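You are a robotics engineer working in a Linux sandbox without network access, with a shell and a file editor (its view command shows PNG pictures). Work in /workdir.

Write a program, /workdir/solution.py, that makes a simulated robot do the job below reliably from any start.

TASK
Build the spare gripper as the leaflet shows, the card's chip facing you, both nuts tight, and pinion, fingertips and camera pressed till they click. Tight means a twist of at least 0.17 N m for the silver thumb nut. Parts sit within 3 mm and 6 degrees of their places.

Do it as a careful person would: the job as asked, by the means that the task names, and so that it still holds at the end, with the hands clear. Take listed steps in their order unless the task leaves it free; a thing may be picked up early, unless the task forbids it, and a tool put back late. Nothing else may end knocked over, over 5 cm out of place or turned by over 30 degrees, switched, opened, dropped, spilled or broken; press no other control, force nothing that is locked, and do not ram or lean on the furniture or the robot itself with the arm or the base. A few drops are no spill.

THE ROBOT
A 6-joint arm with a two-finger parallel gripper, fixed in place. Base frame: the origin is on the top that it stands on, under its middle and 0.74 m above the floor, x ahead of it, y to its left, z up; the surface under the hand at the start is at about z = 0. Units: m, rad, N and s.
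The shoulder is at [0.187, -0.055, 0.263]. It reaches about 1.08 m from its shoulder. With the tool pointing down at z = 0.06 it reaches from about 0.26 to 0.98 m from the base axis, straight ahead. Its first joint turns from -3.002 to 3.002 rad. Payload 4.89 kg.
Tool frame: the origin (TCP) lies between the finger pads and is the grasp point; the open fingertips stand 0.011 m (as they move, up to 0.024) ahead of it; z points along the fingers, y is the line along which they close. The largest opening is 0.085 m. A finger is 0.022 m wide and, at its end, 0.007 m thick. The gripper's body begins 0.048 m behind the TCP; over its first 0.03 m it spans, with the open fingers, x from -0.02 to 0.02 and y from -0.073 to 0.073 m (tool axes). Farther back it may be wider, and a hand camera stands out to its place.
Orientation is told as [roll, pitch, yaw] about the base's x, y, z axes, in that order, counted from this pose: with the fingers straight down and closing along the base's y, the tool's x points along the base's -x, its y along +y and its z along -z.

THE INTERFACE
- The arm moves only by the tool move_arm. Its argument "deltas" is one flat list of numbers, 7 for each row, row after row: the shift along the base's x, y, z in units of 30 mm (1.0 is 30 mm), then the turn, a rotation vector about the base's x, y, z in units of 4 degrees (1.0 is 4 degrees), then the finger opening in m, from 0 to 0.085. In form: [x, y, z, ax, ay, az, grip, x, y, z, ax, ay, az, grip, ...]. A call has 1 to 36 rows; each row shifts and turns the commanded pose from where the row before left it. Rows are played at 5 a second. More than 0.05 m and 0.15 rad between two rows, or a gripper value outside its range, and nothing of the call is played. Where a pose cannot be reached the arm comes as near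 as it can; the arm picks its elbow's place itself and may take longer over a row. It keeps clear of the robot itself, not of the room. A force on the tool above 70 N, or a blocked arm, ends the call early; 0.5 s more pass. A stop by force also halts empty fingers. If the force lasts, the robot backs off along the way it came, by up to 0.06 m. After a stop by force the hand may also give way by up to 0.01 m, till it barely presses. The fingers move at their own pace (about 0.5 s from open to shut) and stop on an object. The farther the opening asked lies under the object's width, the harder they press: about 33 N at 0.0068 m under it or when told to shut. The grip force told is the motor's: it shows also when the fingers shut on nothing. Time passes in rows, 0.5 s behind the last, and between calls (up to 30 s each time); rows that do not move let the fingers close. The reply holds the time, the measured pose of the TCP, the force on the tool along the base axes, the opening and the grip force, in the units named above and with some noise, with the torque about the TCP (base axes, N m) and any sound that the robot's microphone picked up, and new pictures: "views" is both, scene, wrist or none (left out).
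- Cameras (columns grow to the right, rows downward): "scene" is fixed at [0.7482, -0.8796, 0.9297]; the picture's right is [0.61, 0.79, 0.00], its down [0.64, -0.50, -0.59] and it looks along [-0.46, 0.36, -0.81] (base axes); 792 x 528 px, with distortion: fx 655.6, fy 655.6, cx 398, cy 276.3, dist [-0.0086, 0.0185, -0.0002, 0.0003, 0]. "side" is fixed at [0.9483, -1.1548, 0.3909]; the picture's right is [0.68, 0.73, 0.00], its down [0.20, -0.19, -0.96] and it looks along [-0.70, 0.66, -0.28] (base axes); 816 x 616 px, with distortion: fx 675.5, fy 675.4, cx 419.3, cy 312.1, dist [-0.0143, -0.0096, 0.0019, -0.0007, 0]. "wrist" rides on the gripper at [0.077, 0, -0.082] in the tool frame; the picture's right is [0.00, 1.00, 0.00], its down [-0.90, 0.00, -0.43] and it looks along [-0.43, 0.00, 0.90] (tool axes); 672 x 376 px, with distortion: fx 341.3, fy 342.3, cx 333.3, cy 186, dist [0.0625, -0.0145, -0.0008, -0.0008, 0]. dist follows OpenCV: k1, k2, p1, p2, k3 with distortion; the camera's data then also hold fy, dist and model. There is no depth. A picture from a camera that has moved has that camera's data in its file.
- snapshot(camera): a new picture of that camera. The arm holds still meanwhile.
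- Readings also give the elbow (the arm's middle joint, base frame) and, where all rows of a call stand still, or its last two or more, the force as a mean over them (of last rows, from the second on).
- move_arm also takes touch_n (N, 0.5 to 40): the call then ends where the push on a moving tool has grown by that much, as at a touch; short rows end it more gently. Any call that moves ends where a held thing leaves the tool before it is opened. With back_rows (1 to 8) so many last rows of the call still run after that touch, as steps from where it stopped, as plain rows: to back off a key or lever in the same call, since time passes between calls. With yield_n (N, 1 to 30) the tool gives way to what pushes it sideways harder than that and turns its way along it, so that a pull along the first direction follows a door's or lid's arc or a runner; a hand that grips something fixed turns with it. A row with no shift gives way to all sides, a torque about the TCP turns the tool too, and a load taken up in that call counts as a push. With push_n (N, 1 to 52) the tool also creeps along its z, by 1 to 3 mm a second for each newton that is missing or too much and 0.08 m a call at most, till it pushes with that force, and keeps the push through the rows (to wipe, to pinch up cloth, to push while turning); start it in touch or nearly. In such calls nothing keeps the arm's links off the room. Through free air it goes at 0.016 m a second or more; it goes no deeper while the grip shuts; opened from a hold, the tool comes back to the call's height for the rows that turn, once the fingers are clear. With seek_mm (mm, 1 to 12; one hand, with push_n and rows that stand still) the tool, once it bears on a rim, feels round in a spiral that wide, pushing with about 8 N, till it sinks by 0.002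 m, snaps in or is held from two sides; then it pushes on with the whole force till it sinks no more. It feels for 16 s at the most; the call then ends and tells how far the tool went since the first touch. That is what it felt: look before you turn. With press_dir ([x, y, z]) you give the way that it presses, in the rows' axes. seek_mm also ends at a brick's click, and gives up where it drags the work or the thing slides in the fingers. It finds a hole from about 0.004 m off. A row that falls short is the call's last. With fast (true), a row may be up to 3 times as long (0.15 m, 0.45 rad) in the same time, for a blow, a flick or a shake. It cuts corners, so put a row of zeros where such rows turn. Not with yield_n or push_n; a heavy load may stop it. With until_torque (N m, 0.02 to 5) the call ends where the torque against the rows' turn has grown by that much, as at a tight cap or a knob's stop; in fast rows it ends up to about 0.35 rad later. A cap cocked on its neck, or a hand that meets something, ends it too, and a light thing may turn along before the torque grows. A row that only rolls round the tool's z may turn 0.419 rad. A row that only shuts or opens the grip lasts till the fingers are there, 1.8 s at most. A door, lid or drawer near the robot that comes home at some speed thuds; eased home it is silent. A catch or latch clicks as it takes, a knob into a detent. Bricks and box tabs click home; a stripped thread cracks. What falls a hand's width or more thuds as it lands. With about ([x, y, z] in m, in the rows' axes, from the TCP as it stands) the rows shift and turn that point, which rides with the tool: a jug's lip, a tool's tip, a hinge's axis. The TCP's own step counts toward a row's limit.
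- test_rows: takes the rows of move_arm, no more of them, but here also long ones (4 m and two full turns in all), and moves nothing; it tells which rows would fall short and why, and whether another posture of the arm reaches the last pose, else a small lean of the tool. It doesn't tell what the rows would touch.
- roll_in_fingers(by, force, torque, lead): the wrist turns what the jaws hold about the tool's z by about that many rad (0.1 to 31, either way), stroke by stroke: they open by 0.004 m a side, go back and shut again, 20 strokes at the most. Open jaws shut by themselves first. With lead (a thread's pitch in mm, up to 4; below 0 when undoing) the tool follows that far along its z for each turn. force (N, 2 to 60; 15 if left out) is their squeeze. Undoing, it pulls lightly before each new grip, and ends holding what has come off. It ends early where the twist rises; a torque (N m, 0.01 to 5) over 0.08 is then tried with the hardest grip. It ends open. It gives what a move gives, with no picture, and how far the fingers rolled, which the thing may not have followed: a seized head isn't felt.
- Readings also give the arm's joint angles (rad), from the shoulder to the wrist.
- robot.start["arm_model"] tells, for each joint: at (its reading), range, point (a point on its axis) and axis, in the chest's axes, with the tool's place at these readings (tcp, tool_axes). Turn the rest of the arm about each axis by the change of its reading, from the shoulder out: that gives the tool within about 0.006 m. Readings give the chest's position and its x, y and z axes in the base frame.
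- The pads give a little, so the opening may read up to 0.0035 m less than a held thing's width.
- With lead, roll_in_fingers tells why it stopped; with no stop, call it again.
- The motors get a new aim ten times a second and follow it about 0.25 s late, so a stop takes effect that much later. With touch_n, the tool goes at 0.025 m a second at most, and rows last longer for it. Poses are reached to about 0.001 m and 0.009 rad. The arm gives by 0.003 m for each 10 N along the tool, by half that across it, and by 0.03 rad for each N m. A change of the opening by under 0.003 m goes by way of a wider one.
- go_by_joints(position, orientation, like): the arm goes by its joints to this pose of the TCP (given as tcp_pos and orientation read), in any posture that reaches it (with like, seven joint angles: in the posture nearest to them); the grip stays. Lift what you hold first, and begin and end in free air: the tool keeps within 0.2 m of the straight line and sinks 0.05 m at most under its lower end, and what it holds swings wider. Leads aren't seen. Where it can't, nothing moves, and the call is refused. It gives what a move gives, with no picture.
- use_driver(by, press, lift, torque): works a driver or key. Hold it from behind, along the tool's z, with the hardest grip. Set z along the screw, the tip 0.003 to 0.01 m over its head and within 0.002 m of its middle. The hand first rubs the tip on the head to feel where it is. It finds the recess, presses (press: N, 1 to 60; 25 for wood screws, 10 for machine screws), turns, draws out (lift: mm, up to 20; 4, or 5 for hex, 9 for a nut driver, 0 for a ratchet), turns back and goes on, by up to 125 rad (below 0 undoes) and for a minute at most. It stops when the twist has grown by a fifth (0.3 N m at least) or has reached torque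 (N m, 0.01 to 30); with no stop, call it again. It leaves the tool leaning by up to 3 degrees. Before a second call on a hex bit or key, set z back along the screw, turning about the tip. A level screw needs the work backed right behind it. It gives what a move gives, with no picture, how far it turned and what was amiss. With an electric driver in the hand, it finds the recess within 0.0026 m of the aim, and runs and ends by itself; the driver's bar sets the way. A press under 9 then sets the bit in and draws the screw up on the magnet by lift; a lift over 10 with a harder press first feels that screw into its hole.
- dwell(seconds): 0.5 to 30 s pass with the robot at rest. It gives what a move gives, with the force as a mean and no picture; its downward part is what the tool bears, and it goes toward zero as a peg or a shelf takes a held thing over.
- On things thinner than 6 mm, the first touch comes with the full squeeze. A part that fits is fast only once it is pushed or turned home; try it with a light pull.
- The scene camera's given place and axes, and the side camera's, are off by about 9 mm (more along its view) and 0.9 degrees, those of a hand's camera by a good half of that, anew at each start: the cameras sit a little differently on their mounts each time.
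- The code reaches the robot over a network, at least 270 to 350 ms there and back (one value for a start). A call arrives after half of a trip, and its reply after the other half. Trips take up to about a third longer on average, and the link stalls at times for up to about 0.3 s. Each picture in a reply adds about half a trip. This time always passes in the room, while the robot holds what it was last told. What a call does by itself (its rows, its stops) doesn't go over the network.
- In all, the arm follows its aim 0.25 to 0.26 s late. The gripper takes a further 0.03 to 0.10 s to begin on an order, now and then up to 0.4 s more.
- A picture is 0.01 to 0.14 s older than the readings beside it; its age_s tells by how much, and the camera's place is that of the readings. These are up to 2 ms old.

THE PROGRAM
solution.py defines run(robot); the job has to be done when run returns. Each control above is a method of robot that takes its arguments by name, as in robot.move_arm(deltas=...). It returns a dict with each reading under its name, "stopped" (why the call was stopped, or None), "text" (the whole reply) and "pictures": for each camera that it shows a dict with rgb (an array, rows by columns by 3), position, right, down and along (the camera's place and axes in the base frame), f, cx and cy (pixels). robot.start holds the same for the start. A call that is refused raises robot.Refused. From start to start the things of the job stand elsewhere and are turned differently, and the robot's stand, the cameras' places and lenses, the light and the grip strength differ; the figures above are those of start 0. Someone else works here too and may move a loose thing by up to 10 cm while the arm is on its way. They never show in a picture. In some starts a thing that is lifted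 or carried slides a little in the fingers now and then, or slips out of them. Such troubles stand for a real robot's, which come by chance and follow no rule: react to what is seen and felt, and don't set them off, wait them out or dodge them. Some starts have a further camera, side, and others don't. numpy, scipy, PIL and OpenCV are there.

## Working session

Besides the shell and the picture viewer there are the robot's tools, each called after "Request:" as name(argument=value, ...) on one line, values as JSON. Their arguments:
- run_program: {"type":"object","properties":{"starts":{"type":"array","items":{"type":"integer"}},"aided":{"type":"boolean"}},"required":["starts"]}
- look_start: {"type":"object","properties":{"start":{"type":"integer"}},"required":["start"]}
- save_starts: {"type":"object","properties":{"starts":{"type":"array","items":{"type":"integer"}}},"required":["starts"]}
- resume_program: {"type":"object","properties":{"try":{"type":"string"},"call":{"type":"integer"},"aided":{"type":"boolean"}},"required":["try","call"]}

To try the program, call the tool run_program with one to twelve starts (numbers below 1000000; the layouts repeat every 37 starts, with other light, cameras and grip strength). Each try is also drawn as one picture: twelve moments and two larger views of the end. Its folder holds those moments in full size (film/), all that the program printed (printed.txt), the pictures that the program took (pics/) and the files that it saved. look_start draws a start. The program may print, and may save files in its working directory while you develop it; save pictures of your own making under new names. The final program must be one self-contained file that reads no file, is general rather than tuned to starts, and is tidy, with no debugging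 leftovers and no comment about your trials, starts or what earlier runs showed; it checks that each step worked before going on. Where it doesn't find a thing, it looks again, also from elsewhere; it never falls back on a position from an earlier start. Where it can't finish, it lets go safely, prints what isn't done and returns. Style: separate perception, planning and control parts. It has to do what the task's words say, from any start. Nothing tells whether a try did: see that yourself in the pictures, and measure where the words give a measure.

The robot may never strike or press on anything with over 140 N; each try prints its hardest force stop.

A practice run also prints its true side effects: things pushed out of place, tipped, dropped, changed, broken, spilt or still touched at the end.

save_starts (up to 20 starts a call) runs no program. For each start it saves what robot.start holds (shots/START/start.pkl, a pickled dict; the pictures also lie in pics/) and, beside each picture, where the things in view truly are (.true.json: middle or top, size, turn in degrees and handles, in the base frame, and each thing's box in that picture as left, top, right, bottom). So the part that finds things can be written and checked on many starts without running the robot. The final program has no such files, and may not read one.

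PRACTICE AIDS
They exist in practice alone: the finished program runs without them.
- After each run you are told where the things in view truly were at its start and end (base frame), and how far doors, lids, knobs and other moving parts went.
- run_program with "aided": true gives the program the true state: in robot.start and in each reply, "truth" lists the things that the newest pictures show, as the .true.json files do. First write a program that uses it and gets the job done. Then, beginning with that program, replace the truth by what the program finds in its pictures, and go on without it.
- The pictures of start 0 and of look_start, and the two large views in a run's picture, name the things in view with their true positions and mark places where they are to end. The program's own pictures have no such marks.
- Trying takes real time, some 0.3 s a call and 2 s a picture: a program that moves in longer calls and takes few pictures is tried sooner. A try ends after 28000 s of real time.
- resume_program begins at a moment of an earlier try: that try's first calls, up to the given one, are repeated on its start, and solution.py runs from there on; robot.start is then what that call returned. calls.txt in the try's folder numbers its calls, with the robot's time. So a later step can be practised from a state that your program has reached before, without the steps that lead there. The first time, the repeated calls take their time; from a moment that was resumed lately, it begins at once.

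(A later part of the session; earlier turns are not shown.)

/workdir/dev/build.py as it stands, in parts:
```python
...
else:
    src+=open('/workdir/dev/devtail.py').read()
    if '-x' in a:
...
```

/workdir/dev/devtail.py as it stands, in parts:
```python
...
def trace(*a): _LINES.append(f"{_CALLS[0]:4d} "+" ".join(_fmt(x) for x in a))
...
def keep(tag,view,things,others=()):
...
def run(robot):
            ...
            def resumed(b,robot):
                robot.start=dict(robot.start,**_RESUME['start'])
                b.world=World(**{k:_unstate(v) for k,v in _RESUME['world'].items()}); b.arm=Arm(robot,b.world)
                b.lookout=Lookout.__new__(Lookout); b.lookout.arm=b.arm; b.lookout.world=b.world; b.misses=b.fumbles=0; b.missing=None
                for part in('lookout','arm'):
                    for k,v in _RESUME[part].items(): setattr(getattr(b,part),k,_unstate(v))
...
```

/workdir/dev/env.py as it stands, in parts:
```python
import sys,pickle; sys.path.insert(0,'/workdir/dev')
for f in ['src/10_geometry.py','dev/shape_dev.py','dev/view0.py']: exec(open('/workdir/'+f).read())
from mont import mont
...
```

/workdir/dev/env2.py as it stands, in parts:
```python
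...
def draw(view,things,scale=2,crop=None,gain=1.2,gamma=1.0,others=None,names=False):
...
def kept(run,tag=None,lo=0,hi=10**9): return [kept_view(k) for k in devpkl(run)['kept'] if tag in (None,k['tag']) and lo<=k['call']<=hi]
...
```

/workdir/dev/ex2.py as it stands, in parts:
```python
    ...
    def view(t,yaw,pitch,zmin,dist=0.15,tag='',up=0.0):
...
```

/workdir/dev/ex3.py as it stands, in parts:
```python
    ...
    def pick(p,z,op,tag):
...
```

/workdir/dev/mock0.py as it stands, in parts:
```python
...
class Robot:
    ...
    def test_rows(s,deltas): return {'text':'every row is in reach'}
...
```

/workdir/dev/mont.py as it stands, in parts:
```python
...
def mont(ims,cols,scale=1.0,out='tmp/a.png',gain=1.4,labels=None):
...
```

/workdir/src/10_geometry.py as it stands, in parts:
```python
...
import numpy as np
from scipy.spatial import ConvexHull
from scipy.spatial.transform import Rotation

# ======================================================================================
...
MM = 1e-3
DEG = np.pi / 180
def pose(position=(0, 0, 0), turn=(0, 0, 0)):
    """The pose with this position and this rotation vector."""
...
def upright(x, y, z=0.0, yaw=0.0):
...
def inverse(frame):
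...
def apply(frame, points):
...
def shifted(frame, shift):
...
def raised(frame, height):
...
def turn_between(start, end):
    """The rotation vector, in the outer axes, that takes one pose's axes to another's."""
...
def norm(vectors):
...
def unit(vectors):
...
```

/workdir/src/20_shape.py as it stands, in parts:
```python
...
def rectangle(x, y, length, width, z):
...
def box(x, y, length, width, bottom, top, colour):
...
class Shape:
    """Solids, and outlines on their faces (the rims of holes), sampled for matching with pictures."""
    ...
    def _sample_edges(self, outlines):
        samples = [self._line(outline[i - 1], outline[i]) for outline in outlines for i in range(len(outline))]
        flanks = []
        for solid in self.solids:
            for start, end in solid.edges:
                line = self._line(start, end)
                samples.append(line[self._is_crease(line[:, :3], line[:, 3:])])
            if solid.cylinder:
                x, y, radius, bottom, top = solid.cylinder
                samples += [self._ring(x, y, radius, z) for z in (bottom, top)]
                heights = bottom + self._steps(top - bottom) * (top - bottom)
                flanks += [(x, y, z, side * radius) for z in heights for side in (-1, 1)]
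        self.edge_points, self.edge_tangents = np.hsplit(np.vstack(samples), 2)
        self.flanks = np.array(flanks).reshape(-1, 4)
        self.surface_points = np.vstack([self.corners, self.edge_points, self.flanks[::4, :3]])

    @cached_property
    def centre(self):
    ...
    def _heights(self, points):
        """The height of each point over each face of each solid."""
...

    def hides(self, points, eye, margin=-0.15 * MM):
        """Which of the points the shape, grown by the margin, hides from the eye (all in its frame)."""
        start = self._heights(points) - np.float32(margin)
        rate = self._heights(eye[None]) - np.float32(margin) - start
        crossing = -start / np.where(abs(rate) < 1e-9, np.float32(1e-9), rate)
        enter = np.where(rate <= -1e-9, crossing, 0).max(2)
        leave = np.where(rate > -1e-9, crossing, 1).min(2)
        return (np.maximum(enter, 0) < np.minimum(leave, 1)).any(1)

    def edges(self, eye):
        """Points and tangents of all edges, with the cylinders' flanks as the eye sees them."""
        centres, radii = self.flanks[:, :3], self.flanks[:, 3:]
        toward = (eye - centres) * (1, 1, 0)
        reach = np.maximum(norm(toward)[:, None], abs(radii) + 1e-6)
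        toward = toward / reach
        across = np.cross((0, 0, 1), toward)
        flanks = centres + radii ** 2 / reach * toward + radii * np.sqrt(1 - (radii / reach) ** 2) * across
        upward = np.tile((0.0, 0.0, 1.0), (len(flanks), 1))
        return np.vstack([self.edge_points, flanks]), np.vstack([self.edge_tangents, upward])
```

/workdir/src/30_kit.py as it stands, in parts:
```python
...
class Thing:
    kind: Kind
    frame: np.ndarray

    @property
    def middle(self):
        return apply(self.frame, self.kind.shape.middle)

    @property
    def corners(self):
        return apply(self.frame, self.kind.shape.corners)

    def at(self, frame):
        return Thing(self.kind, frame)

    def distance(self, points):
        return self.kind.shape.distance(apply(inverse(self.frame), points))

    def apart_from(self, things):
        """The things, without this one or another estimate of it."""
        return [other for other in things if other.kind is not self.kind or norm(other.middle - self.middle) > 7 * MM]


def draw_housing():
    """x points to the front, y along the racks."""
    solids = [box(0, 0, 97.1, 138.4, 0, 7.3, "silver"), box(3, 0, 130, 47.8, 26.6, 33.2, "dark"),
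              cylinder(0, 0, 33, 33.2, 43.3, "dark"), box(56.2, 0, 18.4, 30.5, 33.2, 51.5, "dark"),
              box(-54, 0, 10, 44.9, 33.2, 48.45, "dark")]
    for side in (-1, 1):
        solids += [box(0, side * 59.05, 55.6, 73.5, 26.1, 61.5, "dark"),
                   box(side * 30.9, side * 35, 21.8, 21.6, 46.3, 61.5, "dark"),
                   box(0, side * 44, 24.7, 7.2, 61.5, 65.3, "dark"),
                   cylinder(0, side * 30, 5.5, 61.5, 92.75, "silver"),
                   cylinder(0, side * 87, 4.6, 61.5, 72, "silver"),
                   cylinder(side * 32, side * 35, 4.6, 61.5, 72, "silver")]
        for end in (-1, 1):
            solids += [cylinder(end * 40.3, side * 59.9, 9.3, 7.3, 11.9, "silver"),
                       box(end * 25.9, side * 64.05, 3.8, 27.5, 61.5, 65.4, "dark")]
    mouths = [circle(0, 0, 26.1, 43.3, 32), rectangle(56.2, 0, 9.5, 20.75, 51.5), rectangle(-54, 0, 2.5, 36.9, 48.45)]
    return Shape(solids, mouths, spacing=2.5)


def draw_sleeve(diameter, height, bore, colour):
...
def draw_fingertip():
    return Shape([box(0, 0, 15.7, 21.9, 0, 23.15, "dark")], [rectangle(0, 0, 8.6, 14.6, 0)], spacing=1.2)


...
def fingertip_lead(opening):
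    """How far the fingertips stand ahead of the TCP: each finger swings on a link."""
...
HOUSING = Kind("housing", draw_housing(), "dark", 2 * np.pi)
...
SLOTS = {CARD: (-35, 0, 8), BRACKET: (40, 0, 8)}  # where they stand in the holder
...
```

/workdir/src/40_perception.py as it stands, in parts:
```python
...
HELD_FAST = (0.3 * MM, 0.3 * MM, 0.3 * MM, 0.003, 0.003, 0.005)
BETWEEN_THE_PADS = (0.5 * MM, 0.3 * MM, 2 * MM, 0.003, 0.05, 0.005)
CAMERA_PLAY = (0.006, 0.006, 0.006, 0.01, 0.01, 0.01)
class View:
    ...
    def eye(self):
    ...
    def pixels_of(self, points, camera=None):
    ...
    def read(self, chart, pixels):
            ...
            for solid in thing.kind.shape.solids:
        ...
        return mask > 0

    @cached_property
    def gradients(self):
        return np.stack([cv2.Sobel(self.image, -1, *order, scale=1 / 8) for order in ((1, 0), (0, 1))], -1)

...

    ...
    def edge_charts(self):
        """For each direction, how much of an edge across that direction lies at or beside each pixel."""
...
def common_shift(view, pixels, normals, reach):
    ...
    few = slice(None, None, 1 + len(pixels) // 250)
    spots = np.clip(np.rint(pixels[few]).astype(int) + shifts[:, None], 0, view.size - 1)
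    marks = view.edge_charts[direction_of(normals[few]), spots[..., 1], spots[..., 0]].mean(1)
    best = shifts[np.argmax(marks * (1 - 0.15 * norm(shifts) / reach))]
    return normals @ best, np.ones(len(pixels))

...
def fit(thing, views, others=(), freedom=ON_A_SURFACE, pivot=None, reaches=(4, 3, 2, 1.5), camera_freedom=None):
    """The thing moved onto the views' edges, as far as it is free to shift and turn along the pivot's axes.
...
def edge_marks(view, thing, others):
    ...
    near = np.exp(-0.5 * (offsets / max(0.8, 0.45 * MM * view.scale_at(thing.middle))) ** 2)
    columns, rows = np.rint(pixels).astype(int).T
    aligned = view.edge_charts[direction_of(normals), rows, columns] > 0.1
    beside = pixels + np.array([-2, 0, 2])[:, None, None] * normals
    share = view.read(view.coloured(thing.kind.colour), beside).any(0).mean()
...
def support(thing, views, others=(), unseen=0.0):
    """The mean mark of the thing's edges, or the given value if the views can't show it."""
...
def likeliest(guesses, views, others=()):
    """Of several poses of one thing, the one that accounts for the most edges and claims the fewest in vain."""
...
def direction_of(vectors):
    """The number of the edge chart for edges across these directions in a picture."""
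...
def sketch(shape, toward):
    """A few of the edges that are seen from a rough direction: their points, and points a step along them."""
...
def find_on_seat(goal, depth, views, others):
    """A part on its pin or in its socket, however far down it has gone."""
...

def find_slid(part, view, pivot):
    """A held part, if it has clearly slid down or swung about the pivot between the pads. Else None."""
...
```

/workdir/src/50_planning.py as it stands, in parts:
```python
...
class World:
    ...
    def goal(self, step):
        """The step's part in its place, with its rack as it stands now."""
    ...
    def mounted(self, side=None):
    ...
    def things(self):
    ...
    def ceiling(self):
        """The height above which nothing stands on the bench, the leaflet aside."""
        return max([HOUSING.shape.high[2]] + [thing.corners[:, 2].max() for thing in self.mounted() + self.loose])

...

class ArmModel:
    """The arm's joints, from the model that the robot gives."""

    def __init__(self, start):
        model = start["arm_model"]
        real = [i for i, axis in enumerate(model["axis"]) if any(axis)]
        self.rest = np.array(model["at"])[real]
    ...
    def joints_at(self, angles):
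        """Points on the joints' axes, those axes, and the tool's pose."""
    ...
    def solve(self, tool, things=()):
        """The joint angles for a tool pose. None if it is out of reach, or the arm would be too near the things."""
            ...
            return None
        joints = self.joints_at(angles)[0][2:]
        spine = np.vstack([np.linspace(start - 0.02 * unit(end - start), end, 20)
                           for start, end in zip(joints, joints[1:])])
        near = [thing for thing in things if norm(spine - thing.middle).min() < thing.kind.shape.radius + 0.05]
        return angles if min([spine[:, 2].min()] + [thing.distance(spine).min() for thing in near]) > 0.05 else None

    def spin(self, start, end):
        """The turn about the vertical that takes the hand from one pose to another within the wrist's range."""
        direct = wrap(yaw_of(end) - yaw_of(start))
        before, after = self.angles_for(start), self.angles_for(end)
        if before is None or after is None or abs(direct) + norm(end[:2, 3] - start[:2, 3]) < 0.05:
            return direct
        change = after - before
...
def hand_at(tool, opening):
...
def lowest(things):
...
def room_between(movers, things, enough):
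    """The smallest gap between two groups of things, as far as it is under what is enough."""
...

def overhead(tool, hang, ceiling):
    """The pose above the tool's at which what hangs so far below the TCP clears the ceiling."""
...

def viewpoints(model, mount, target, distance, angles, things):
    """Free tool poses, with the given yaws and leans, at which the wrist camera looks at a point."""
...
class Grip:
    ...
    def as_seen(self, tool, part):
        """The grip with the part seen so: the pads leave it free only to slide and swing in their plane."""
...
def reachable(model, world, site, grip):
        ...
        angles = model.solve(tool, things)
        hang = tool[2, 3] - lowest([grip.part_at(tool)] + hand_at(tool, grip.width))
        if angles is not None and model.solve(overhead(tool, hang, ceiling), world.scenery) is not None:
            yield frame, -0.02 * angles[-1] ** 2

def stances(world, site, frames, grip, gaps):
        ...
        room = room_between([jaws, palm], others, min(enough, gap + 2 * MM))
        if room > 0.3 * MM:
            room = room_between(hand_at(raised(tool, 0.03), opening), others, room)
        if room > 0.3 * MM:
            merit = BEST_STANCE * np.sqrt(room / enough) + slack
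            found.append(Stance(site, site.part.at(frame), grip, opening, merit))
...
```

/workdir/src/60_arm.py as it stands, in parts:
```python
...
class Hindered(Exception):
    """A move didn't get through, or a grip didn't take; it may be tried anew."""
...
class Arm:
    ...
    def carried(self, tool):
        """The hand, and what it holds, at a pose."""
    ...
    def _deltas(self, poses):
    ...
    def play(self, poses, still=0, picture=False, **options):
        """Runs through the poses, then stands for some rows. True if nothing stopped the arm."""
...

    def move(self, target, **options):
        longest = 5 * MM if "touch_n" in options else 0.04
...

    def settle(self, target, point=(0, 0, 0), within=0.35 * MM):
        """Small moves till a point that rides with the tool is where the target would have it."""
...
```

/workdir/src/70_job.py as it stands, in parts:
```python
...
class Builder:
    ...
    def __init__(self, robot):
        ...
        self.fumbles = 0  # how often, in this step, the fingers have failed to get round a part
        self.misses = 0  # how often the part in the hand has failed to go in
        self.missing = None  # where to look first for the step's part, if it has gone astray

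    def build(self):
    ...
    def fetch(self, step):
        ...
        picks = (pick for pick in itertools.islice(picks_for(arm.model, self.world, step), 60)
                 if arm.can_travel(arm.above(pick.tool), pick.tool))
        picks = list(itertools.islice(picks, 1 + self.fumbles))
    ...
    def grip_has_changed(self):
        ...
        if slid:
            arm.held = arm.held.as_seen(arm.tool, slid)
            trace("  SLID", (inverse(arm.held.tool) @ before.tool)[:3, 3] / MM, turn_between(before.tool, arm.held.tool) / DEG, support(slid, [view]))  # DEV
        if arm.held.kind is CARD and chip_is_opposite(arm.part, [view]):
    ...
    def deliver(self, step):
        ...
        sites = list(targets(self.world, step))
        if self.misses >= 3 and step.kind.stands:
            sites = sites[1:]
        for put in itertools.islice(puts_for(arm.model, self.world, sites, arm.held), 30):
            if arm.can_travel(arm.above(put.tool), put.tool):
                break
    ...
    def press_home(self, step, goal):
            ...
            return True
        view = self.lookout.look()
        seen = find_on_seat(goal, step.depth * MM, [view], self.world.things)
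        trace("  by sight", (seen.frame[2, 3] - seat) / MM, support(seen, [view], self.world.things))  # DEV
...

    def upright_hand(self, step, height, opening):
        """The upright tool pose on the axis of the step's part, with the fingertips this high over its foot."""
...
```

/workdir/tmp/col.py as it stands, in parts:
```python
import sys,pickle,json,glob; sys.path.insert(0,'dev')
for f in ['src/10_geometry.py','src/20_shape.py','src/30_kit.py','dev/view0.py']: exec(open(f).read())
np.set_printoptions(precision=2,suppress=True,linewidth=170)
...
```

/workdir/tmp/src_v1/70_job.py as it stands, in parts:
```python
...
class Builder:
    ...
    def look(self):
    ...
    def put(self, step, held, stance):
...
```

View /workdir/tmp/a.png

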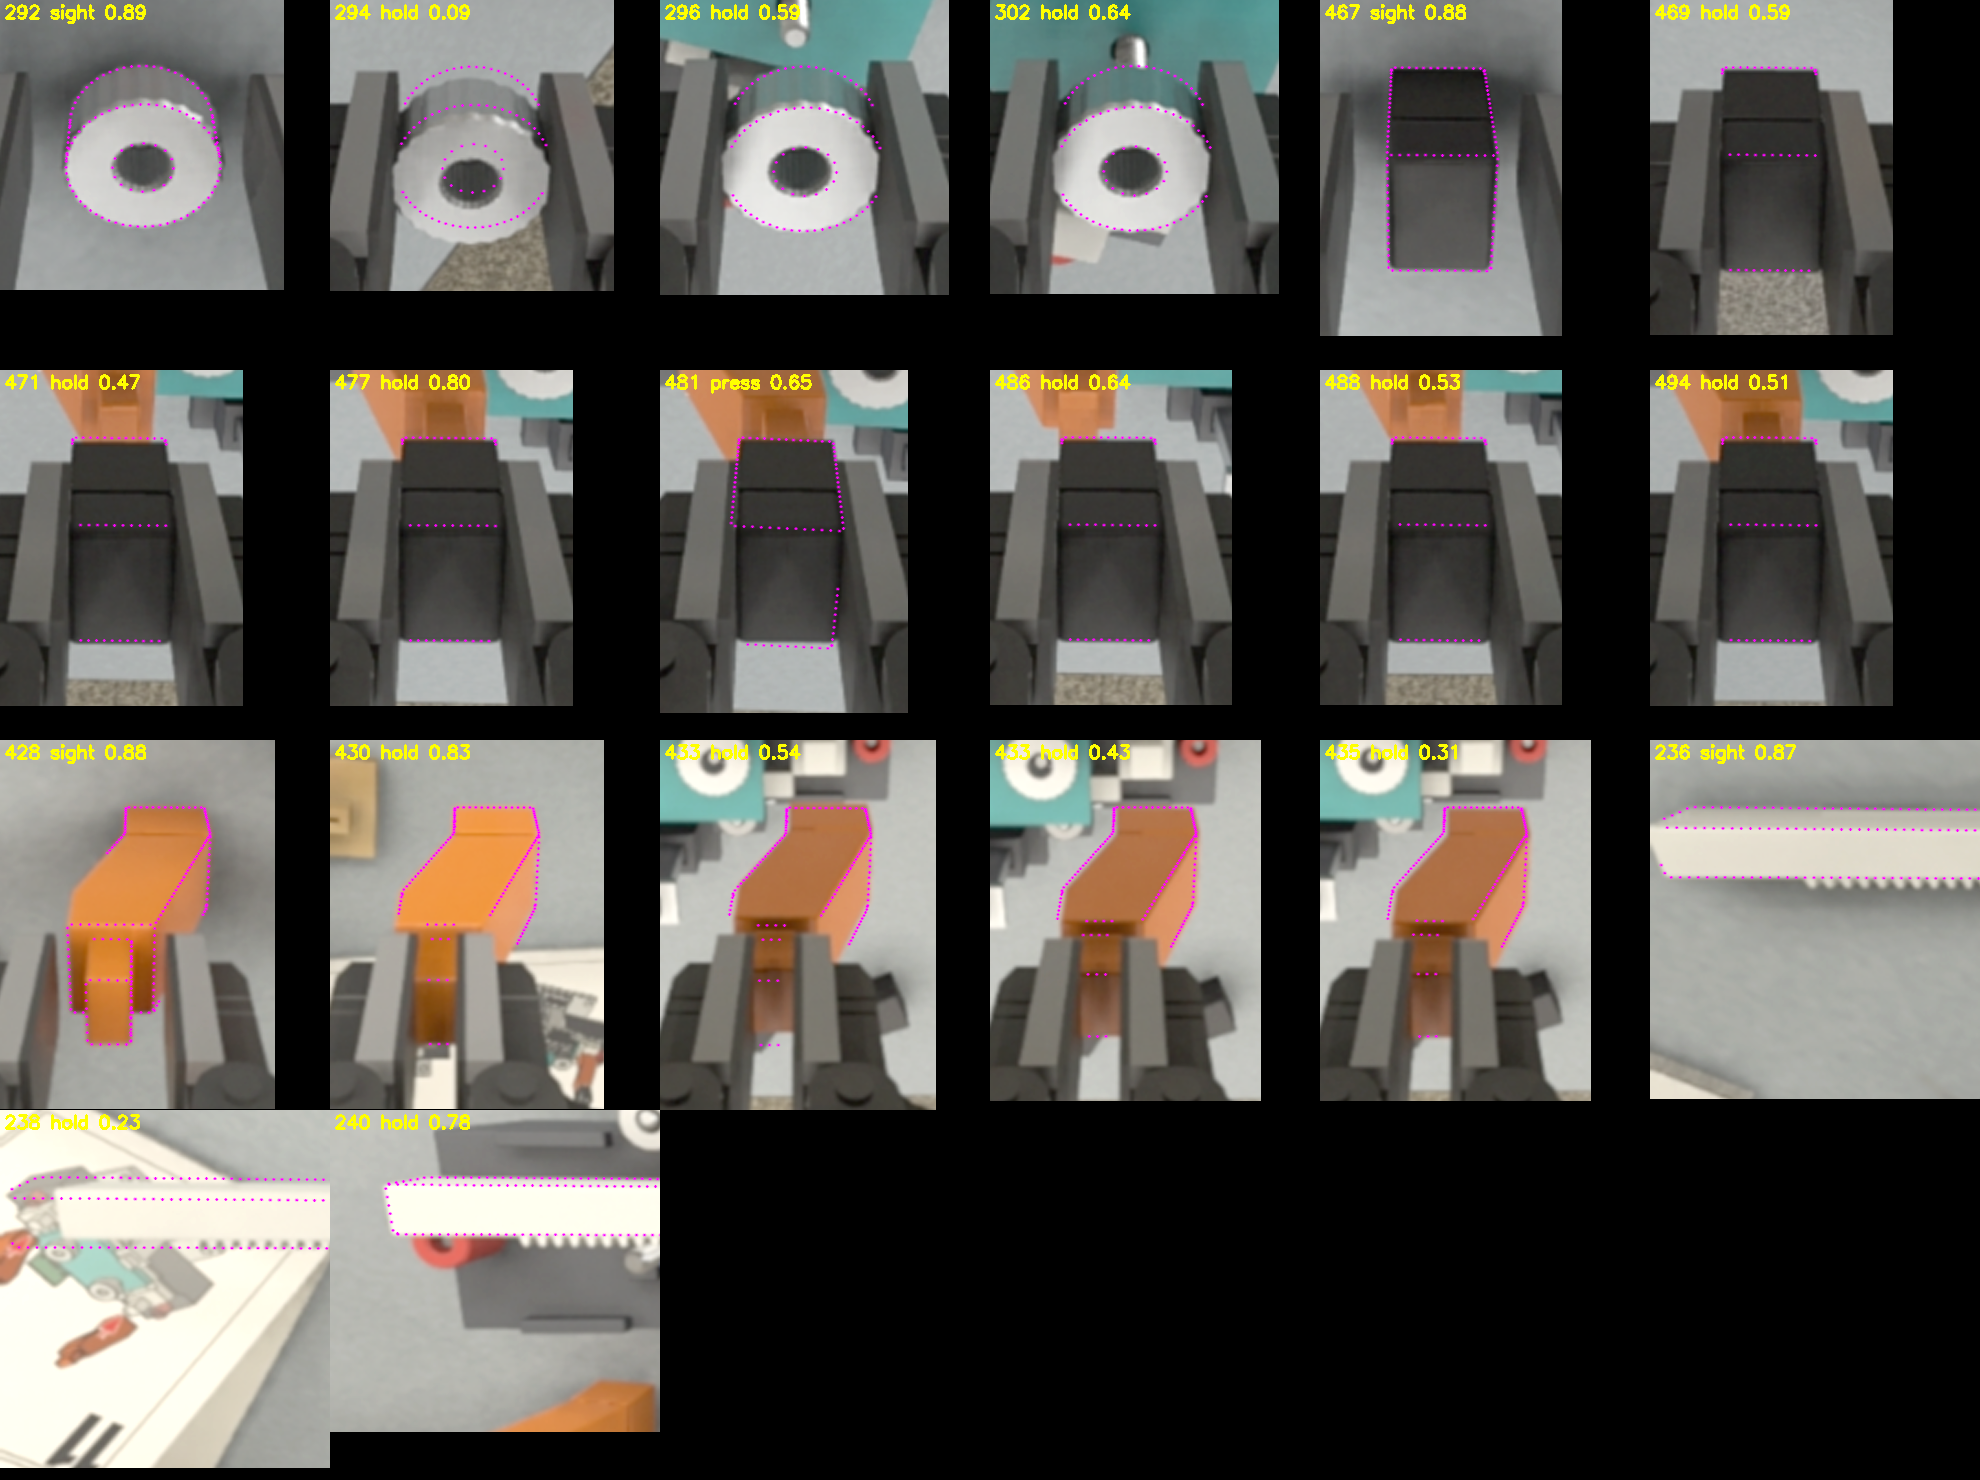

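```bash
cd /workdir && export OMP_NUM_THREADS=1 OPENBLAS_NUM_THREADS=1 && cp -r src tmp/src_v2
python3 - <<'E'
p='src/20_shape.py'; s=open(p).read()
old=s[s.index("    def hides(self"):s.index("    def edges(self")]
new='''    def _passages(self, points, ends, margin):
        """Where lines from the points (0) through the ends (1) enter and leave each solid, grown by the margin."""
        start = self._heights(points) - np.float32(margin)
        rate = self._heights(ends) - np.float32(margin) - start
        crossing = -start / np.where(abs(rate) < 1e-9, np.float32(1e-9), rate)
        return np.where(rate <= -1e-9, crossing, 0).max(2), np.where(rate > -1e-9, crossing, 1).min(2)

    def hides(self, points, eye, margin=-0.15 * MM):
        """Which of the points the shape, grown by the margin, hides from the eye (all in its frame)."""
        enter, leave = self._passages(points, eye[None], margin)
        return (np.maximum(enter, 0) < np.minimum(leave, 1)).any(1)

    def way_out(self, points, direction, margin):
        """How far the points must go in a direction till the shape, grown by the margin, lies behind them all."""
        enter, leave = self._passages(points, points + direction, margin)
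        return float(leave[np.maximum(enter, 0) < leave].max(initial=0.0))

'''
s=s.replace(old,new); open(p,'w').write(s)

p='src/30_kit.py'; s=open(p).read()
s=s.replace('''    return Shape([box(0, 0, 15.7, 21.9, 0, 23.15, "dark")], [rectangle(0, 0, 8.6, 14.6, 0)], spacing=1.2)''','''    mouth, seam = rectangle(0, 0, 8.6, 14.6, 0), rectangle(0, 0, 15.7, 21.9, 14)
    return Shape([box(0, 0, 15.7, 21.9, 0, 23.15, "dark")], [mouth, seam], spacing=1.2)''')
open(p,'w').write(s)

p='src/10_geometry.py'; s=open(p).read()
s=s.replace("from scipy.spatial import ConvexHull\n","from scipy.spatial import ConvexHull\nfrom scipy.spatial.distance import cdist\n")
open(p,'w').write(s)

p='src/50_planning.py'; s=open(p).read()
old=s[s.index("        joints = self.joints_at(angles)[0][2:]"):s.index("    def spin(self")]
new='''        joints = self.joints_at(angles)[0][2:]
        spine = np.vstack([np.linspace(start, end, 20) for start, end in zip(joints, joints[1:])])
        girths = np.repeat(self.GIRTHS, 20)
        for thing in things:
            shape = thing.kind.shape
            if norm(spine - thing.middle).min() < shape.radius + girths.max():
                gaps = cdist(spine, apply(thing.frame, shape.surface_points)).min(1) - girths
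                if gaps.min() < 0 or thing.distance(spine).min() < girths.min():
                    return None
        return angles if spine[:, 2].min() > girths.min() else None

'''
s=s.replace(old,new)
s=s.replace('''    """The arm's joints, from the model that the robot gives."""

''','''    """The arm's joints, from the model that the robot gives."""

    GIRTHS = (0.095, 0.07, 0.06)  # the room that the forearm and the two wrist links need round their middle lines

''')
old=s[s.index("def overhead("):s.index("def viewpoints(")]
new='''def overhead(tool, movers, level, things=()):
    """The pose above the tool's at which the movers that ride with it are over a level, and well over the things."""
    lift = max(0.0, level - lowest(movers))
    for mover, thing in itertools.product(movers, things):
        if norm((mover.middle - thing.middle)[:2]) < mover.kind.shape.radius + thing.kind.shape.radius + HEADROOM:
            for one, other, up in ((mover, thing, 1), (thing, mover, -1)):
                points = apply(inverse(other.frame) @ one.frame, one.kind.shape.corners)
                lift = max(lift, other.kind.shape.way_out(points, up * other.frame[2, :3], HEADROOM))
    return raised(tool, lift)


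def blend(start, end, share, spin=0.0):
    """A pose on the straight way between two, turning by spin about the vertical."""
    rest = turn_between(start, upright(0, 0, 0, -spin) @ end)
    frame = upright(0, 0, 0, share * spin) @ pose(turn=share * rest) @ start
    frame[:3, 3] = start[:3, 3] + share * (end[:3, 3] - start[:3, 3])
    return frame


def course(stops, longest, softly=True):
    """The poses of a move through the stops, with short steps at its ends."""
    marks = np.cumsum([0] + [max(norm(end[:3, 3] - start[:3, 3]), 0.3 * norm(turn_between(start, end)), 1e-7)
                             for start, end in zip(stops, stops[1:])])
    poses, done = [], 0.0
    while done < marks[-1]:
        done += min(longest, 0.35 * done + 1.5 * MM, 0.5 * (marks[-1] - done) + (0.4 if softly else 4) * MM)
        place = np.interp(done, marks, np.arange(len(marks)))
        leg = min(int(place), len(stops) - 2)
        poses.append(blend(stops[leg], stops[leg + 1], place - leg))
    return poses


def crossing(model, world, start, end, above):
    """The poses by which the hand goes from over one pose to over another. above(tool) tells how high it must be."""
    spin = model.spin(start, end)
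    turn = abs(spin) + norm(turn_between(start, upright(0, 0, 0, -spin) @ end))
    shares = np.linspace(0, 1, 2 + int((norm(end[:2, 3] - start[:2, 3]) + 0.1 * turn) / HEADROOM))
    tools = [above(shifted(tool, (0, 0, -tool[2, 3]))) for share in shares for tool in [blend(start, end, share, spin)]]
    for i, tool in enumerate(tools):
        higher = (raised(tool, lift) for lift in np.arange(0, 0.2, 0.02))
        tools[i] = next((other for other in higher if model.solve(other, world.scenery) is not None), tool)
    needed = np.array([tool[2, 3] for tool in tools])
    needed[[0, -1]] = np.maximum(needed[[0, -1]], (start[2, 3], end[2, 3]))
    heights = (needed - 1.5 * HEADROOM * abs(np.subtract.outer(range(len(tools)), range(len(tools))))).max(1)
    heights = np.minimum(np.maximum.accumulate(heights), np.maximum.accumulate(heights[::-1])[::-1])
    return [raised(tool, height - tool[2, 3]) for tool, height in zip(tools, heights)]


'''
s=s.replace(old,new)
s=s.replace('''class ArmModel:''','''HEADROOM = 0.012  # how far the hand and its load keep from what they pass
CARRY_LEVEL = 0.035  # parts are carried low, so that they don't fall far if they slip


class ArmModel:''')
s=s.replace('''        """The height above which nothing stands on the bench, the leaflet aside."""
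        return max([HOUSING.shape.high[2]] + [thing.corners[:, 2].max() for thing in self.mounted() + self.loose])''','''        """A level well over all that stands on the bench, the leaflet aside."""
        return 0.02 + max([HOUSING.shape.high[2]] + [thing.corners[:, 2].max() for thing in self.mounted() + self.loose])''')
old=s[s.index("        hang = tool[2, 3] - lowest([grip.part_at"):s.index("            yield frame, -0.02")]
new='''        high = overhead(tool, hand_at(tool, grip.width), ceiling)
        if angles is not None and model.solve(high, world.scenery) is not None:
'''
s=s.replace(old,new)
open(p,'w').write(s)

p='src/60_arm.py'; s=open(p).read()
old=s[s.index("    def move(self"):s.index("    def settle(self")]
new='''    @property
    def stride(self):
        return 0.025 if self.held else 0.04

    def move(self, target, **options):
        return self.play(course([self.aim, target], 5 * MM if "touch_n" in options else self.stride), **options)

    def above(self, tool):
        """The pose over this one at which the hand is clear: with a load just so, without one over everything."""
        if self.held:
            return overhead(tool, self.carried(tool), CARRY_LEVEL, self.world.things)
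        return overhead(tool, self.carried(tool), self.world.ceiling, self.world.scenery)

    def rise(self, **options):
        if not self.move(self.above(self.aim), **options):
            raise Hindered(self.reply["stopped"])

    def can_travel(self, target):
        """Asks the robot whether it could travel to the pose."""
        across = crossing(self.model, self.world, self.aim, target, self.above)
        poses = across[::1 + len(across) // 30] + [across[-1], target]
        try:
            return "fall short" not in self.robot.test_rows(deltas=self._deltas(poses))["text"]
        except self.robot.Refused:
            return False

    def travel(self, target, opening=None, **options):
        """Up, across and down to the target; empty fingers take the given opening once they are clear."""
        if opening is not None and self.above(self.aim)[2, 3] > self.aim[2, 3] + 0.01:
            self.rise()
        self.asked_opening = self.asked_opening if opening is None else opening
        across = crossing(self.model, self.world, self.aim, target, self.above)
        poses = [step for stops in ([self.aim, across[0]], across, [across[-1], target])
                 for step in course(stops, self.stride, softly=abs(stops[-1] - target).max() < 0.01)]
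        if not self.play(poses, **options):
            raise Hindered(self.reply["stopped"])

'''
s=s.replace(old,new); open(p,'w').write(s)

p='src/70_job.py'; s=open(p).read()
s=s.replace("arm.can_travel(arm.above(pick.tool), pick.tool)","arm.can_travel(pick.tool)").replace("arm.can_travel(arm.above(put.tool), put.tool)","arm.can_travel(put.tool)")
open(p,'w').write(s)
E
grep -n "blend(\|course(\|route(\|overhead(\|ceiling" src/*.py
```

```text
src/50_planning.py:65:    def ceiling(self):
src/50_planning.py:175:def overhead(tool, movers, level, things=()):
src/50_planning.py:186:def blend(start, end, share, spin=0.0):
src/50_planning.py:194:def course(stops, longest, softly=True):
src/50_planning.py:203:        poses.append(blend(stops[leg], stops[leg + 1], place - leg))
src/50_planning.py:212:    tools = [above(shifted(tool, (0, 0, -tool[2, 3]))) for share in shares for tool in [blend(start, end, share, spin)]]
src/50_planning.py:407:    things, ceiling = world.things, world.ceiling
src/50_planning.py:411:        high = overhead(tool, hand_at(tool, grip.width), ceiling)
src/60_arm.py:107:        return self.play(course([self.aim, target], 5 * MM if "touch_n" in options else self.stride), **options)
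src/60_arm.py:112:            return overhead(tool, self.carried(tool), CARRY_LEVEL, self.world.things)
src/60_arm.py:113:        return overhead(tool, self.carried(tool), self.world.ceiling, self.world.scenery)
src/60_arm.py:135:                 for step in course(stops, self.stride, softly=abs(stops[-1] - target).max() < 0.01)]
```

```bash
cd /workdir && export OMP_NUM_THREADS=1 OPENBLAS_NUM_THREADS=1 && python3 - <<'E'
p='src/20_shape.py'; s=open(p).read()
s=s.replace('''        self.surface_points = np.vstack([self.corners, self.edge_points, self.flanks[::4, :3]])
''','''        self.surface_points = np.vstack([self.corners, self.edge_points, self.flanks[::4, :3]])
        self.sparse_points = np.vstack([self.corners, self.edge_points[::max(1, round(6 * MM / self.spacing))]])
''')
open(p,'w').write(s)
p='src/50_planning.py'; s=open(p).read()
old=s[s.index("def overhead("):s.index("def blend(")]
new='''def lift_over(movers, things, margin):
    """How far one group of things must rise till nothing of another is over it, or within the margin of it."""
    lift = 0.0
    for mover, thing in itertools.product(movers, things):
        if norm((mover.middle - thing.middle)[:2]) < mover.kind.shape.radius + thing.kind.shape.radius + margin:
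            for one, other, up in ((mover, thing, 1), (thing, mover, -1)):
                points = apply(inverse(other.frame) @ one.frame, one.kind.shape.sparse_points)
                lift = max(lift, other.kind.shape.way_out(points, up * other.frame[2, :3], margin))
    return lift


def overhead(tool, movers, level, things=()):
    """The pose above the tool's at which the movers that ride with it are over a level, and well over the things."""
    return raised(tool, max(level - lowest(movers), lift_over(movers, things, HEADROOM)))


'''
s=s.replace(old,new)
s=s.replace('''        if room > 0.3 * MM:
            room = room_between(hand_at(raised(tool, 0.03), opening), others, room)
        if room > 0.3 * MM:
''','''        if room > 0.3 * MM and lift_over([jaws, palm], others, 0.0) == 0:
''')
open(p,'w').write(s)

p='src/40_perception.py'; s=open(p).read()
old=s[s.index("def find_slid("):]
new='''def slid_guesses(part, view, pivot, count):
    """The slides and swings about the pivot, in the plane of the pads, at which the view has the part's edges."""
    toward = np.rint(5 * unit(view.eye - part.middle) @ part.frame[:3, :3]).astype(int)
    points = apply(inverse(pivot) @ part.frame, sketch(part.kind.shape, tuple(toward)))
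    slides = np.array(list(itertools.product(np.arange(-8, 8.1, 0.8), (0,), np.arange(-6, 18.1, 1.0)))) * MM
    swings = np.arange(-20, 21, 2) * DEG
    marks = []
    for swing in swings:
        pixels, further = view.pixels_of(apply(pivot, apply(pose(turn=(0, swing, 0)), points)[:, None] + slides[:, None]))
        marks.append(view.edginess(pixels, (further - pixels) @ ((0, 1), (-1, 0))).mean(1))
    chosen = []
    for index in np.argsort(-np.ravel(marks))[:400]:
        moved = pose(slides[index % len(slides)], (0, swings[index // len(slides)], 0))
        if all(norm(apply(moved - other, points[0])).max() > 3 * MM for other in chosen):
            chosen.append(moved)
    return [pivot @ moved for moved in chosen[:count]]


def find_slid(part, view, pivot):
    """A held part, if it has clearly slid or swung about the pivot between the pads. Else None."""
    stayed = fit(part, [view], freedom=HELD_FAST, pivot=pivot, reaches=(3, 2, 1.5))
    slid = likeliest([fit(part.at(moved @ inverse(pivot) @ part.frame), [view], (), BETWEEN_THE_PADS, moved, (3, 2, 1.5))
                      for moved in [pivot] + slid_guesses(part, view, pivot, 8)], [view])
    is_far = norm(slid.corners - part.corners).max() > 2.5 * MM
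    return slid if is_far and support(slid, [view]) > max(0.5, support(stayed, [view]) + 0.15) else None

'''
s=s.replace(old,new)
s=s.replace('''    @cached_property
    def smooth(self):''','''    def edginess(self, pixels, normals):
        """From 0 to 1: how much of an edge across each normal lies at or beside each pixel."""
        spots = np.clip(np.rint(pixels).astype(int), 0, self.size - 1)
        return self.edge_charts[direction_of(normals), spots[..., 1], spots[..., 0]]

    @cached_property
    def smooth(self):''')
s=s.replace('''    spots = np.clip(np.rint(pixels[few]).astype(int) + shifts[:, None], 0, view.size - 1)
    marks = view.edge_charts[direction_of(normals[few]), spots[..., 1], spots[..., 0]].mean(1)
''','''    marks = view.edginess(pixels[few] + shifts[:, None], normals[few]).mean(1)
''')
s=s.replace('''    columns, rows = np.rint(pixels).astype(int).T
    aligned = view.edge_charts[direction_of(normals), rows, columns] > 0.1
''','''    aligned = view.edginess(pixels, normals) > 0.1
''')
s=s.replace("BETWEEN_THE_PADS = (0.5 * MM, 0.3 * MM, 2 * MM, 0.003, 0.05, 0.005)","BETWEEN_THE_PADS = (1 * MM, 0.3 * MM, 2 * MM, 0.005, 0.05, 0.005)")
open(p,'w').write(s)
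E
cat > tmp/h6.py <<'E'
exec(open('/workdir/dev/env2.py').read())
# replay of the slide check on every kept hold view; the believed pose is that of the first hold view of each grip
for run in sys.argv[1:]:
    last=None; n=0; t0=time.time(); out=[]
    for v in kept(run):
        if v.tag=='sight': last=None
        if v.tag!='hold': continue
        tool=v.riders[0].frame; part=v.things[0]
        if last is None: last=inverse(tool)@part.frame
        part=part.at(tool@last)
        tip=fingertip_lead(0.02); c=apply(inverse(tool),part.corners); pivot=tool@pose((0,0,(max(c[:,2].min(),tip-0.019)+tip)/2))
        s=find_slid(part,v,pivot); n+=1
        if s:
            d=inverse(pivot)@s.frame@inverse(part.frame)@pivot
            out.append(f"{v.call} {part.kind.name[:9]} {d[:3,3]*1000} {turn_between(np.eye(4),d)[1]/DEG:.0f}deg {support(fit(part,[v],freedom=HELD_FAST,pivot=pivot),[v]):.2f}>{support(s,[v]):.2f}")
    print(run,n,round((time.time()-t0)/n,2)); print('\n'.join(out))
E
(timeout 550 python3 tmp/h6.py 020_start3 020_start5 > tmp/o1.txt &  timeout 550 python3 tmp/h6.py 020_start6 020_start11 018_start0 > tmp/o2.txt; wait); cat tmp/o1.txt tmp/o2.txt
```

```text
020_start3 76 1.16
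60 pinion [-5.  -0.5  6.2] 3deg 0.42>0.65
62 pinion [-6.2 -0.3  7.5] 2deg 0.30>0.61
65 pinion [-7.1 -0.1  8.2] 1deg 0.46>0.61
107 spacer [-0.4 -0.4 -2. ] 3deg 0.29>0.76
253 rack [1.2 0.  1.4] -2deg 0.66>0.73
255 rack [-4.   0.2 -2.7] -2deg 0.56>0.73
294 thumb nut [-0.2 -0.4 -3.1] 0deg 0.87>0.91
296 thumb nut [ 0.2 -0.8 -3.5] 0deg 0.82>0.87
302 thumb nut [ 0.6 -0.7 -4.1] 1deg 0.49>0.89
512 fingertip [ 1.6 -0.3 18.3] 2deg 0.22>0.86
514 fingertip [ 3.3 -0.3 16.7] -2deg 0.24>0.83
514 fingertip [ 3.3 -0.3 16.7] -2deg 0.24>0.83
516 fingertip [ 2.2 -0.4 17. ] 3deg 0.06>0.86
519 fingertip [ 2.5 -0.4 17.3] 3deg 0.06>0.86
529 fingertip [ 2.6 -0.2 17.4] 3deg 0.06>0.87
531 fingertip [ 2.3 -0.  17.3] 4deg 0.06>0.89
534 fingertip [ 2.3 -0.1 17.6] 3deg 0.07>0.87
542 fingertip [ 2.5 -0.4 16.9] 3deg 0.06>0.85
544 fingertip [ 2.5 -0.3 17.1] 2deg 0.06>0.84
547 fingertip [ 2.9 -0.1 16.7] 3deg 0.06>0.85
554 fingertip [ 1.9  0.  17.5] 4deg 0.06>0.87
556 fingertip [ 1.5 -0.5 18. ] 3deg 0.14>0.86
020_start5 60 0.9
68 pinion [-5.7  0.3  6.5] 2deg 0.49>0.64
020_start6 52 1.11
75 pinion [-6.1  0.1  6.4] 2deg 0.50>0.66
80 pinion [-6.8  0.1  6.8] 1deg 0.50>0.65
123 spacer [-2.   0.   2.3] 4deg 0.68>0.86
235 rack [-0.1 -0.   2.5] -7deg 0.54>0.94
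237 rack [0.8 0.  1.1] -7deg 0.57>0.91
243 rack [ 0.3 -0.   1.1] -7deg 0.55>0.92
375 bracket [0.5 0.2 2.2] 1deg 0.64>0.88
378 bracket [0.1 0.4 2.6] 0deg 0.74>0.90
020_start11 62 1.06
62 pinion [-6.7  0.   8.9] 2deg 0.50>0.69
67 pinion [-6.5 -0.1  8.9] 1deg 0.48>0.67
238 rack [ 0.5 -0.   6.1] -14deg 0.42>0.91
240 rack [-0.3 -0.3  6.5] -14deg 0.45>0.94
246 rack [-0.2 -0.5  5.2] -14deg 0.52>0.93
433 finger [-1.4  0.6  5.3] 1deg 0.75>0.94
433 finger [-1.4  0.6  5.3] 1deg 0.75>0.94
435 finger [-1.3  0.8  4.8] 0deg 0.82>0.95
441 finger [-0.6  0.6  4.4] 0deg 0.73>0.87
018_start0 45 0.84
60 pinion [-7.6  0.3  8.6] 1deg 0.49>0.64
62 pinion [-8.1  0.5  8.9] -0deg 0.45>0.60
```

```bash
cd /workdir && export OMP_NUM_THREADS=1 OPENBLAS_NUM_THREADS=1 && cat > tmp/h7.py <<'E'
exec(open('/workdir/dev/env2.py').read())
ims=[];lab=[];scale=4;crop=15
for run,lo,hi in (('020_start3',54,72),('020_start11',56,74)):
  for v in kept(run,None,lo,hi):
    t=v.things[0]; uv=v.pixels_of(t.corners); lo=np.clip(uv.min(0)-crop,0,v.size-20); hi=np.clip(uv.max(0)+crop,20,v.size)
    im=draw(v,v.things[:1],scale,gain=1.0,gamma=0.8,others=v.others)[int(lo[1]*scale):int(hi[1]*scale),int(lo[0]*scale):int(hi[0]*scale)]
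    ims.append(im[:400,:400]); lab.append(f"{v.call} {v.tag[:5]} {support(v.things[0],[v],v.others):.2f}")
mont(ims[:10],5,1.0,out='/workdir/tmp/a.png',gain=1.1,labels=lab)
E
python3 tmp/h7.py
```

```text
(no output)
```

View /workdir/tmp/a.png

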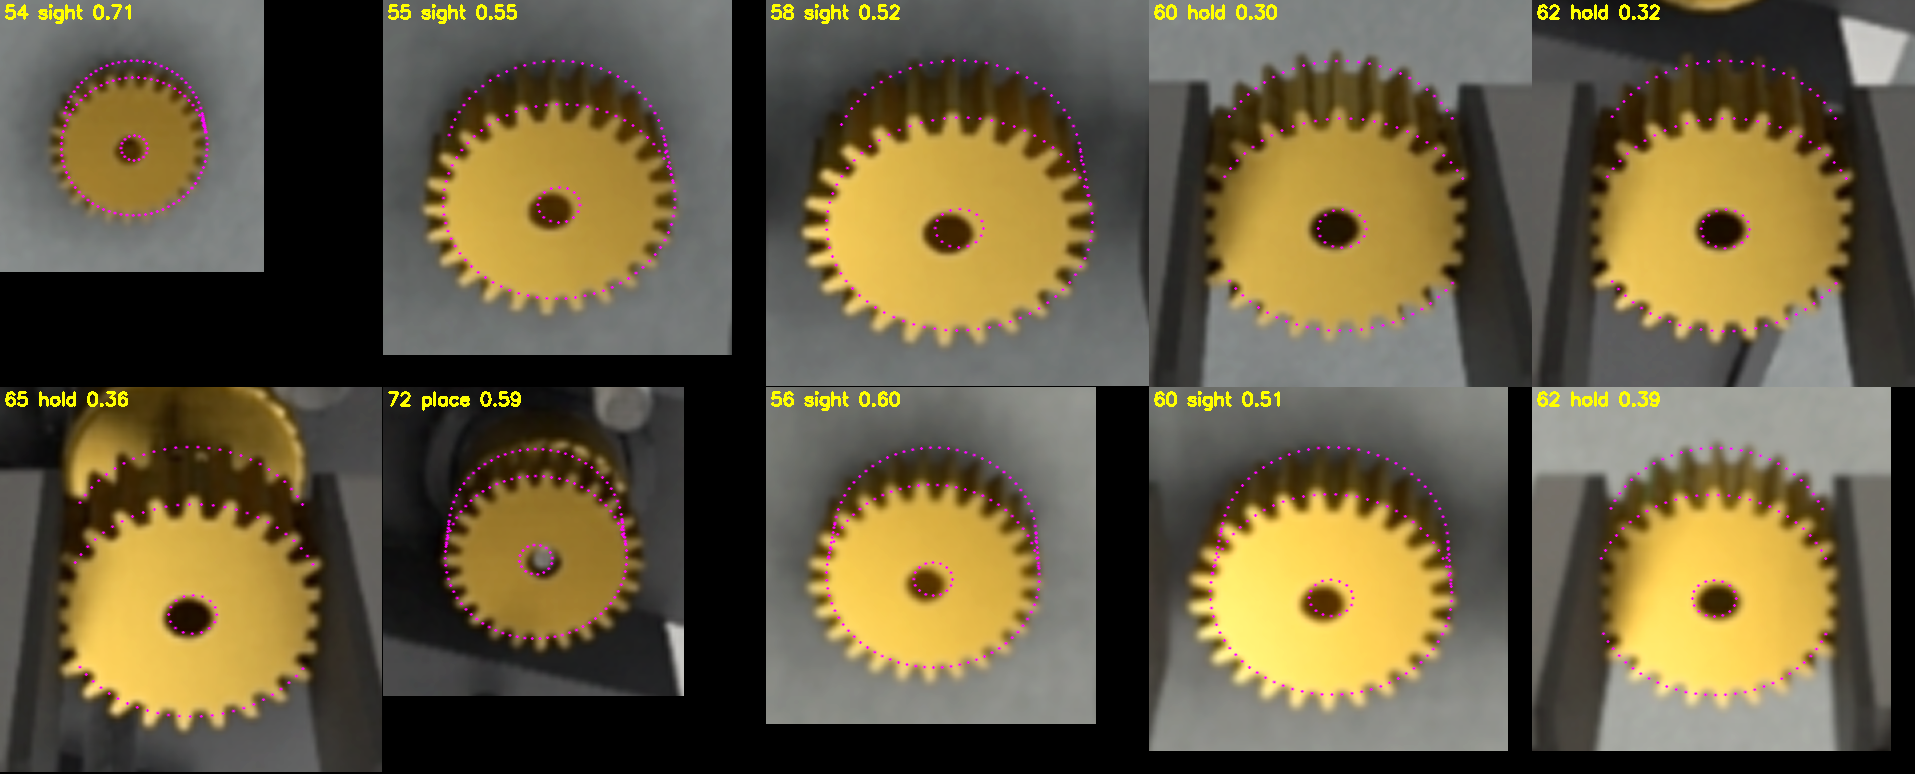

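```bash
cd /workdir && export OMP_NUM_THREADS=1 OPENBLAS_NUM_THREADS=1 && python3 - <<'E'
p='src/40_perception.py'; s=open(p).read()
s=s.replace("    is_far = norm(slid.corners - part.corners).max() > 2.5 * MM\n","    is_far = norm(view.pixels_of(slid.corners) - view.pixels_of(part.corners)).max() > 6.5\n")
open(p,'w').write(s)
p='src/70_job.py'; s=open(p).read()
s=s.replace('''        self.misses = 0  # how often the part in the hand has failed to go in
''','''        self.misses = 0  # how often the part in the hand has failed to go in
        self.has_slid = False  # the part in the hand has moved between the pads
''')
s=s.replace('''        self.misses = 0
        if step.kind in SLOTS''','''        self.misses, self.has_slid = 0, False
        if step.kind in SLOTS''')
s=s.replace('''            arm.held = arm.held.as_seen(arm.tool, slid)
''','''            arm.held, self.has_slid = arm.held.as_seen(arm.tool, slid), True
''')
s=s.replace("if self.misses >= 3 and step.kind.stands:","if self.misses >= (1 if self.has_slid else 3) and step.kind.stands:")
old=s[s.index("        view = self.lookout.look()\n        seen = find_on_seat"):s.index("    def upright_hand")]
new='''        views, things = [self.lookout.look()], self.world.things
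        seen = likeliest([arm.part, find_on_seat(goal, step.depth * MM, views, things)], views, things)
        trace("  by sight", (seen.frame[2, 3] - seat) / MM, support(seen, views, things))  # DEV
        keep("pressed", views[0], [seen], things)  # DEV
        return abs(seen.middle[2] - goal.middle[2] - seat + goal.frame[2, 3]) < 2.5 * MM and support(seen, views, things) > 0.55

'''
s=s.replace(old,new)
open(p,'w').write(s)
p='dev/devtail.py'; s=open(p).read()
s=s.replace("b.misses=b.fumbles=0;","b.misses=b.fumbles=0; b.has_slid=False;")
open(p,'w').write(s)
E
(timeout 550 python3 tmp/h6.py 020_start3 020_start5 > tmp/o1.txt &  timeout 550 python3 tmp/h6.py 020_start6 020_start11 018_start0 > tmp/o2.txt; wait); cat tmp/o1.txt tmp/o2.txt | grep -v fingertip; ls dev; sed -n 1,60p dev/mock0.py
```

```text
020_start3 76 1.08
253 rack [1.2 0.  1.4] -2deg 0.66>0.73
255 rack [-4.   0.2 -2.7] -2deg 0.56>0.73
294 thumb nut [-0.2 -0.4 -3.1] 0deg 0.87>0.91
296 thumb nut [ 0.2 -0.8 -3.5] 0deg 0.82>0.87
302 thumb nut [ 0.6 -0.7 -4.1] 1deg 0.49>0.89
020_start5 60 0.88

020_start6 52 1.09
80 pinion [-6.8  0.1  6.8] 1deg 0.50>0.65
235 rack [-0.1 -0.   2.5] -7deg 0.54>0.94
237 rack [0.8 0.  1.1] -7deg 0.57>0.91
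243 rack [ 0.3 -0.   1.1] -7deg 0.55>0.92
373 bracket [ 0.3 -0.   2.4] 0deg 0.74>0.90
375 bracket [0.5 0.2 2.2] 1deg 0.64>0.88
378 bracket [0.1 0.4 2.6] 0deg 0.74>0.90
020_start11 62 0.91
238 rack [ 0.5 -0.   6.1] -14deg 0.42>0.91
240 rack [-0.3 -0.3  6.5] -14deg 0.45>0.94
246 rack [-0.2 -0.5  5.2] -14deg 0.52>0.93
018_start0 45 0.92

base.py
build.py
devtail.py
env.py
env2.py
ex1.py
ex2.py
ex3.py
ex4.py
ex5.py
ex6.py
ex7.py
ex8.py
ex_slip.py
fitdims.py
geo.py
mock0.py
mont.py
shape_dev.py
show.py
steps.py
surveytest.py
undefined.py
util.py
view0.py
"""Kinematic smoke test of solution.py: no pictures but the start's."""
import sys,pickle,json,os,numpy as np
os.chdir('/workdir/tmp'); ns={}; exec(open('/workdir/solution.py').read(),ns); R=ns['Rotation']
class Robot:
    class Refused(Exception): pass
    def __init__(s,n):
        s.start=pickle.load(open(f'/workdir/shots/{n}/start.pkl','rb')); s.start['truth']=json.load(open(f'/workdir/shots/{n}/pics/000_scene.true.json'))['things']; s.r=dict(s.start)
    def move_arm(s,deltas,**k):
        r=dict(s.r); p=np.array(r['tcp_pos']); q=R.from_euler('xyz',r['orientation'])
        for row in np.reshape(deltas,(-1,7)): p=p+row[:3]*.03; q=R.from_rotvec(np.radians(row[3:6]*4))*q
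        r.update(tcp_pos=list(p),orientation=list(q.as_euler('xyz')),opening=row[6] or 0.024,stopped=None,text='time: 1\nstopped in row 1: x\nheard: snap'); s.r=r; return r
    def test_rows(s,deltas): return {'text':'every row is in reach'}
ns['run'](Robot(int(sys.argv[1]))); os.system("grep -v heard trace.txt | tail -8 | cut -c1-150")
```

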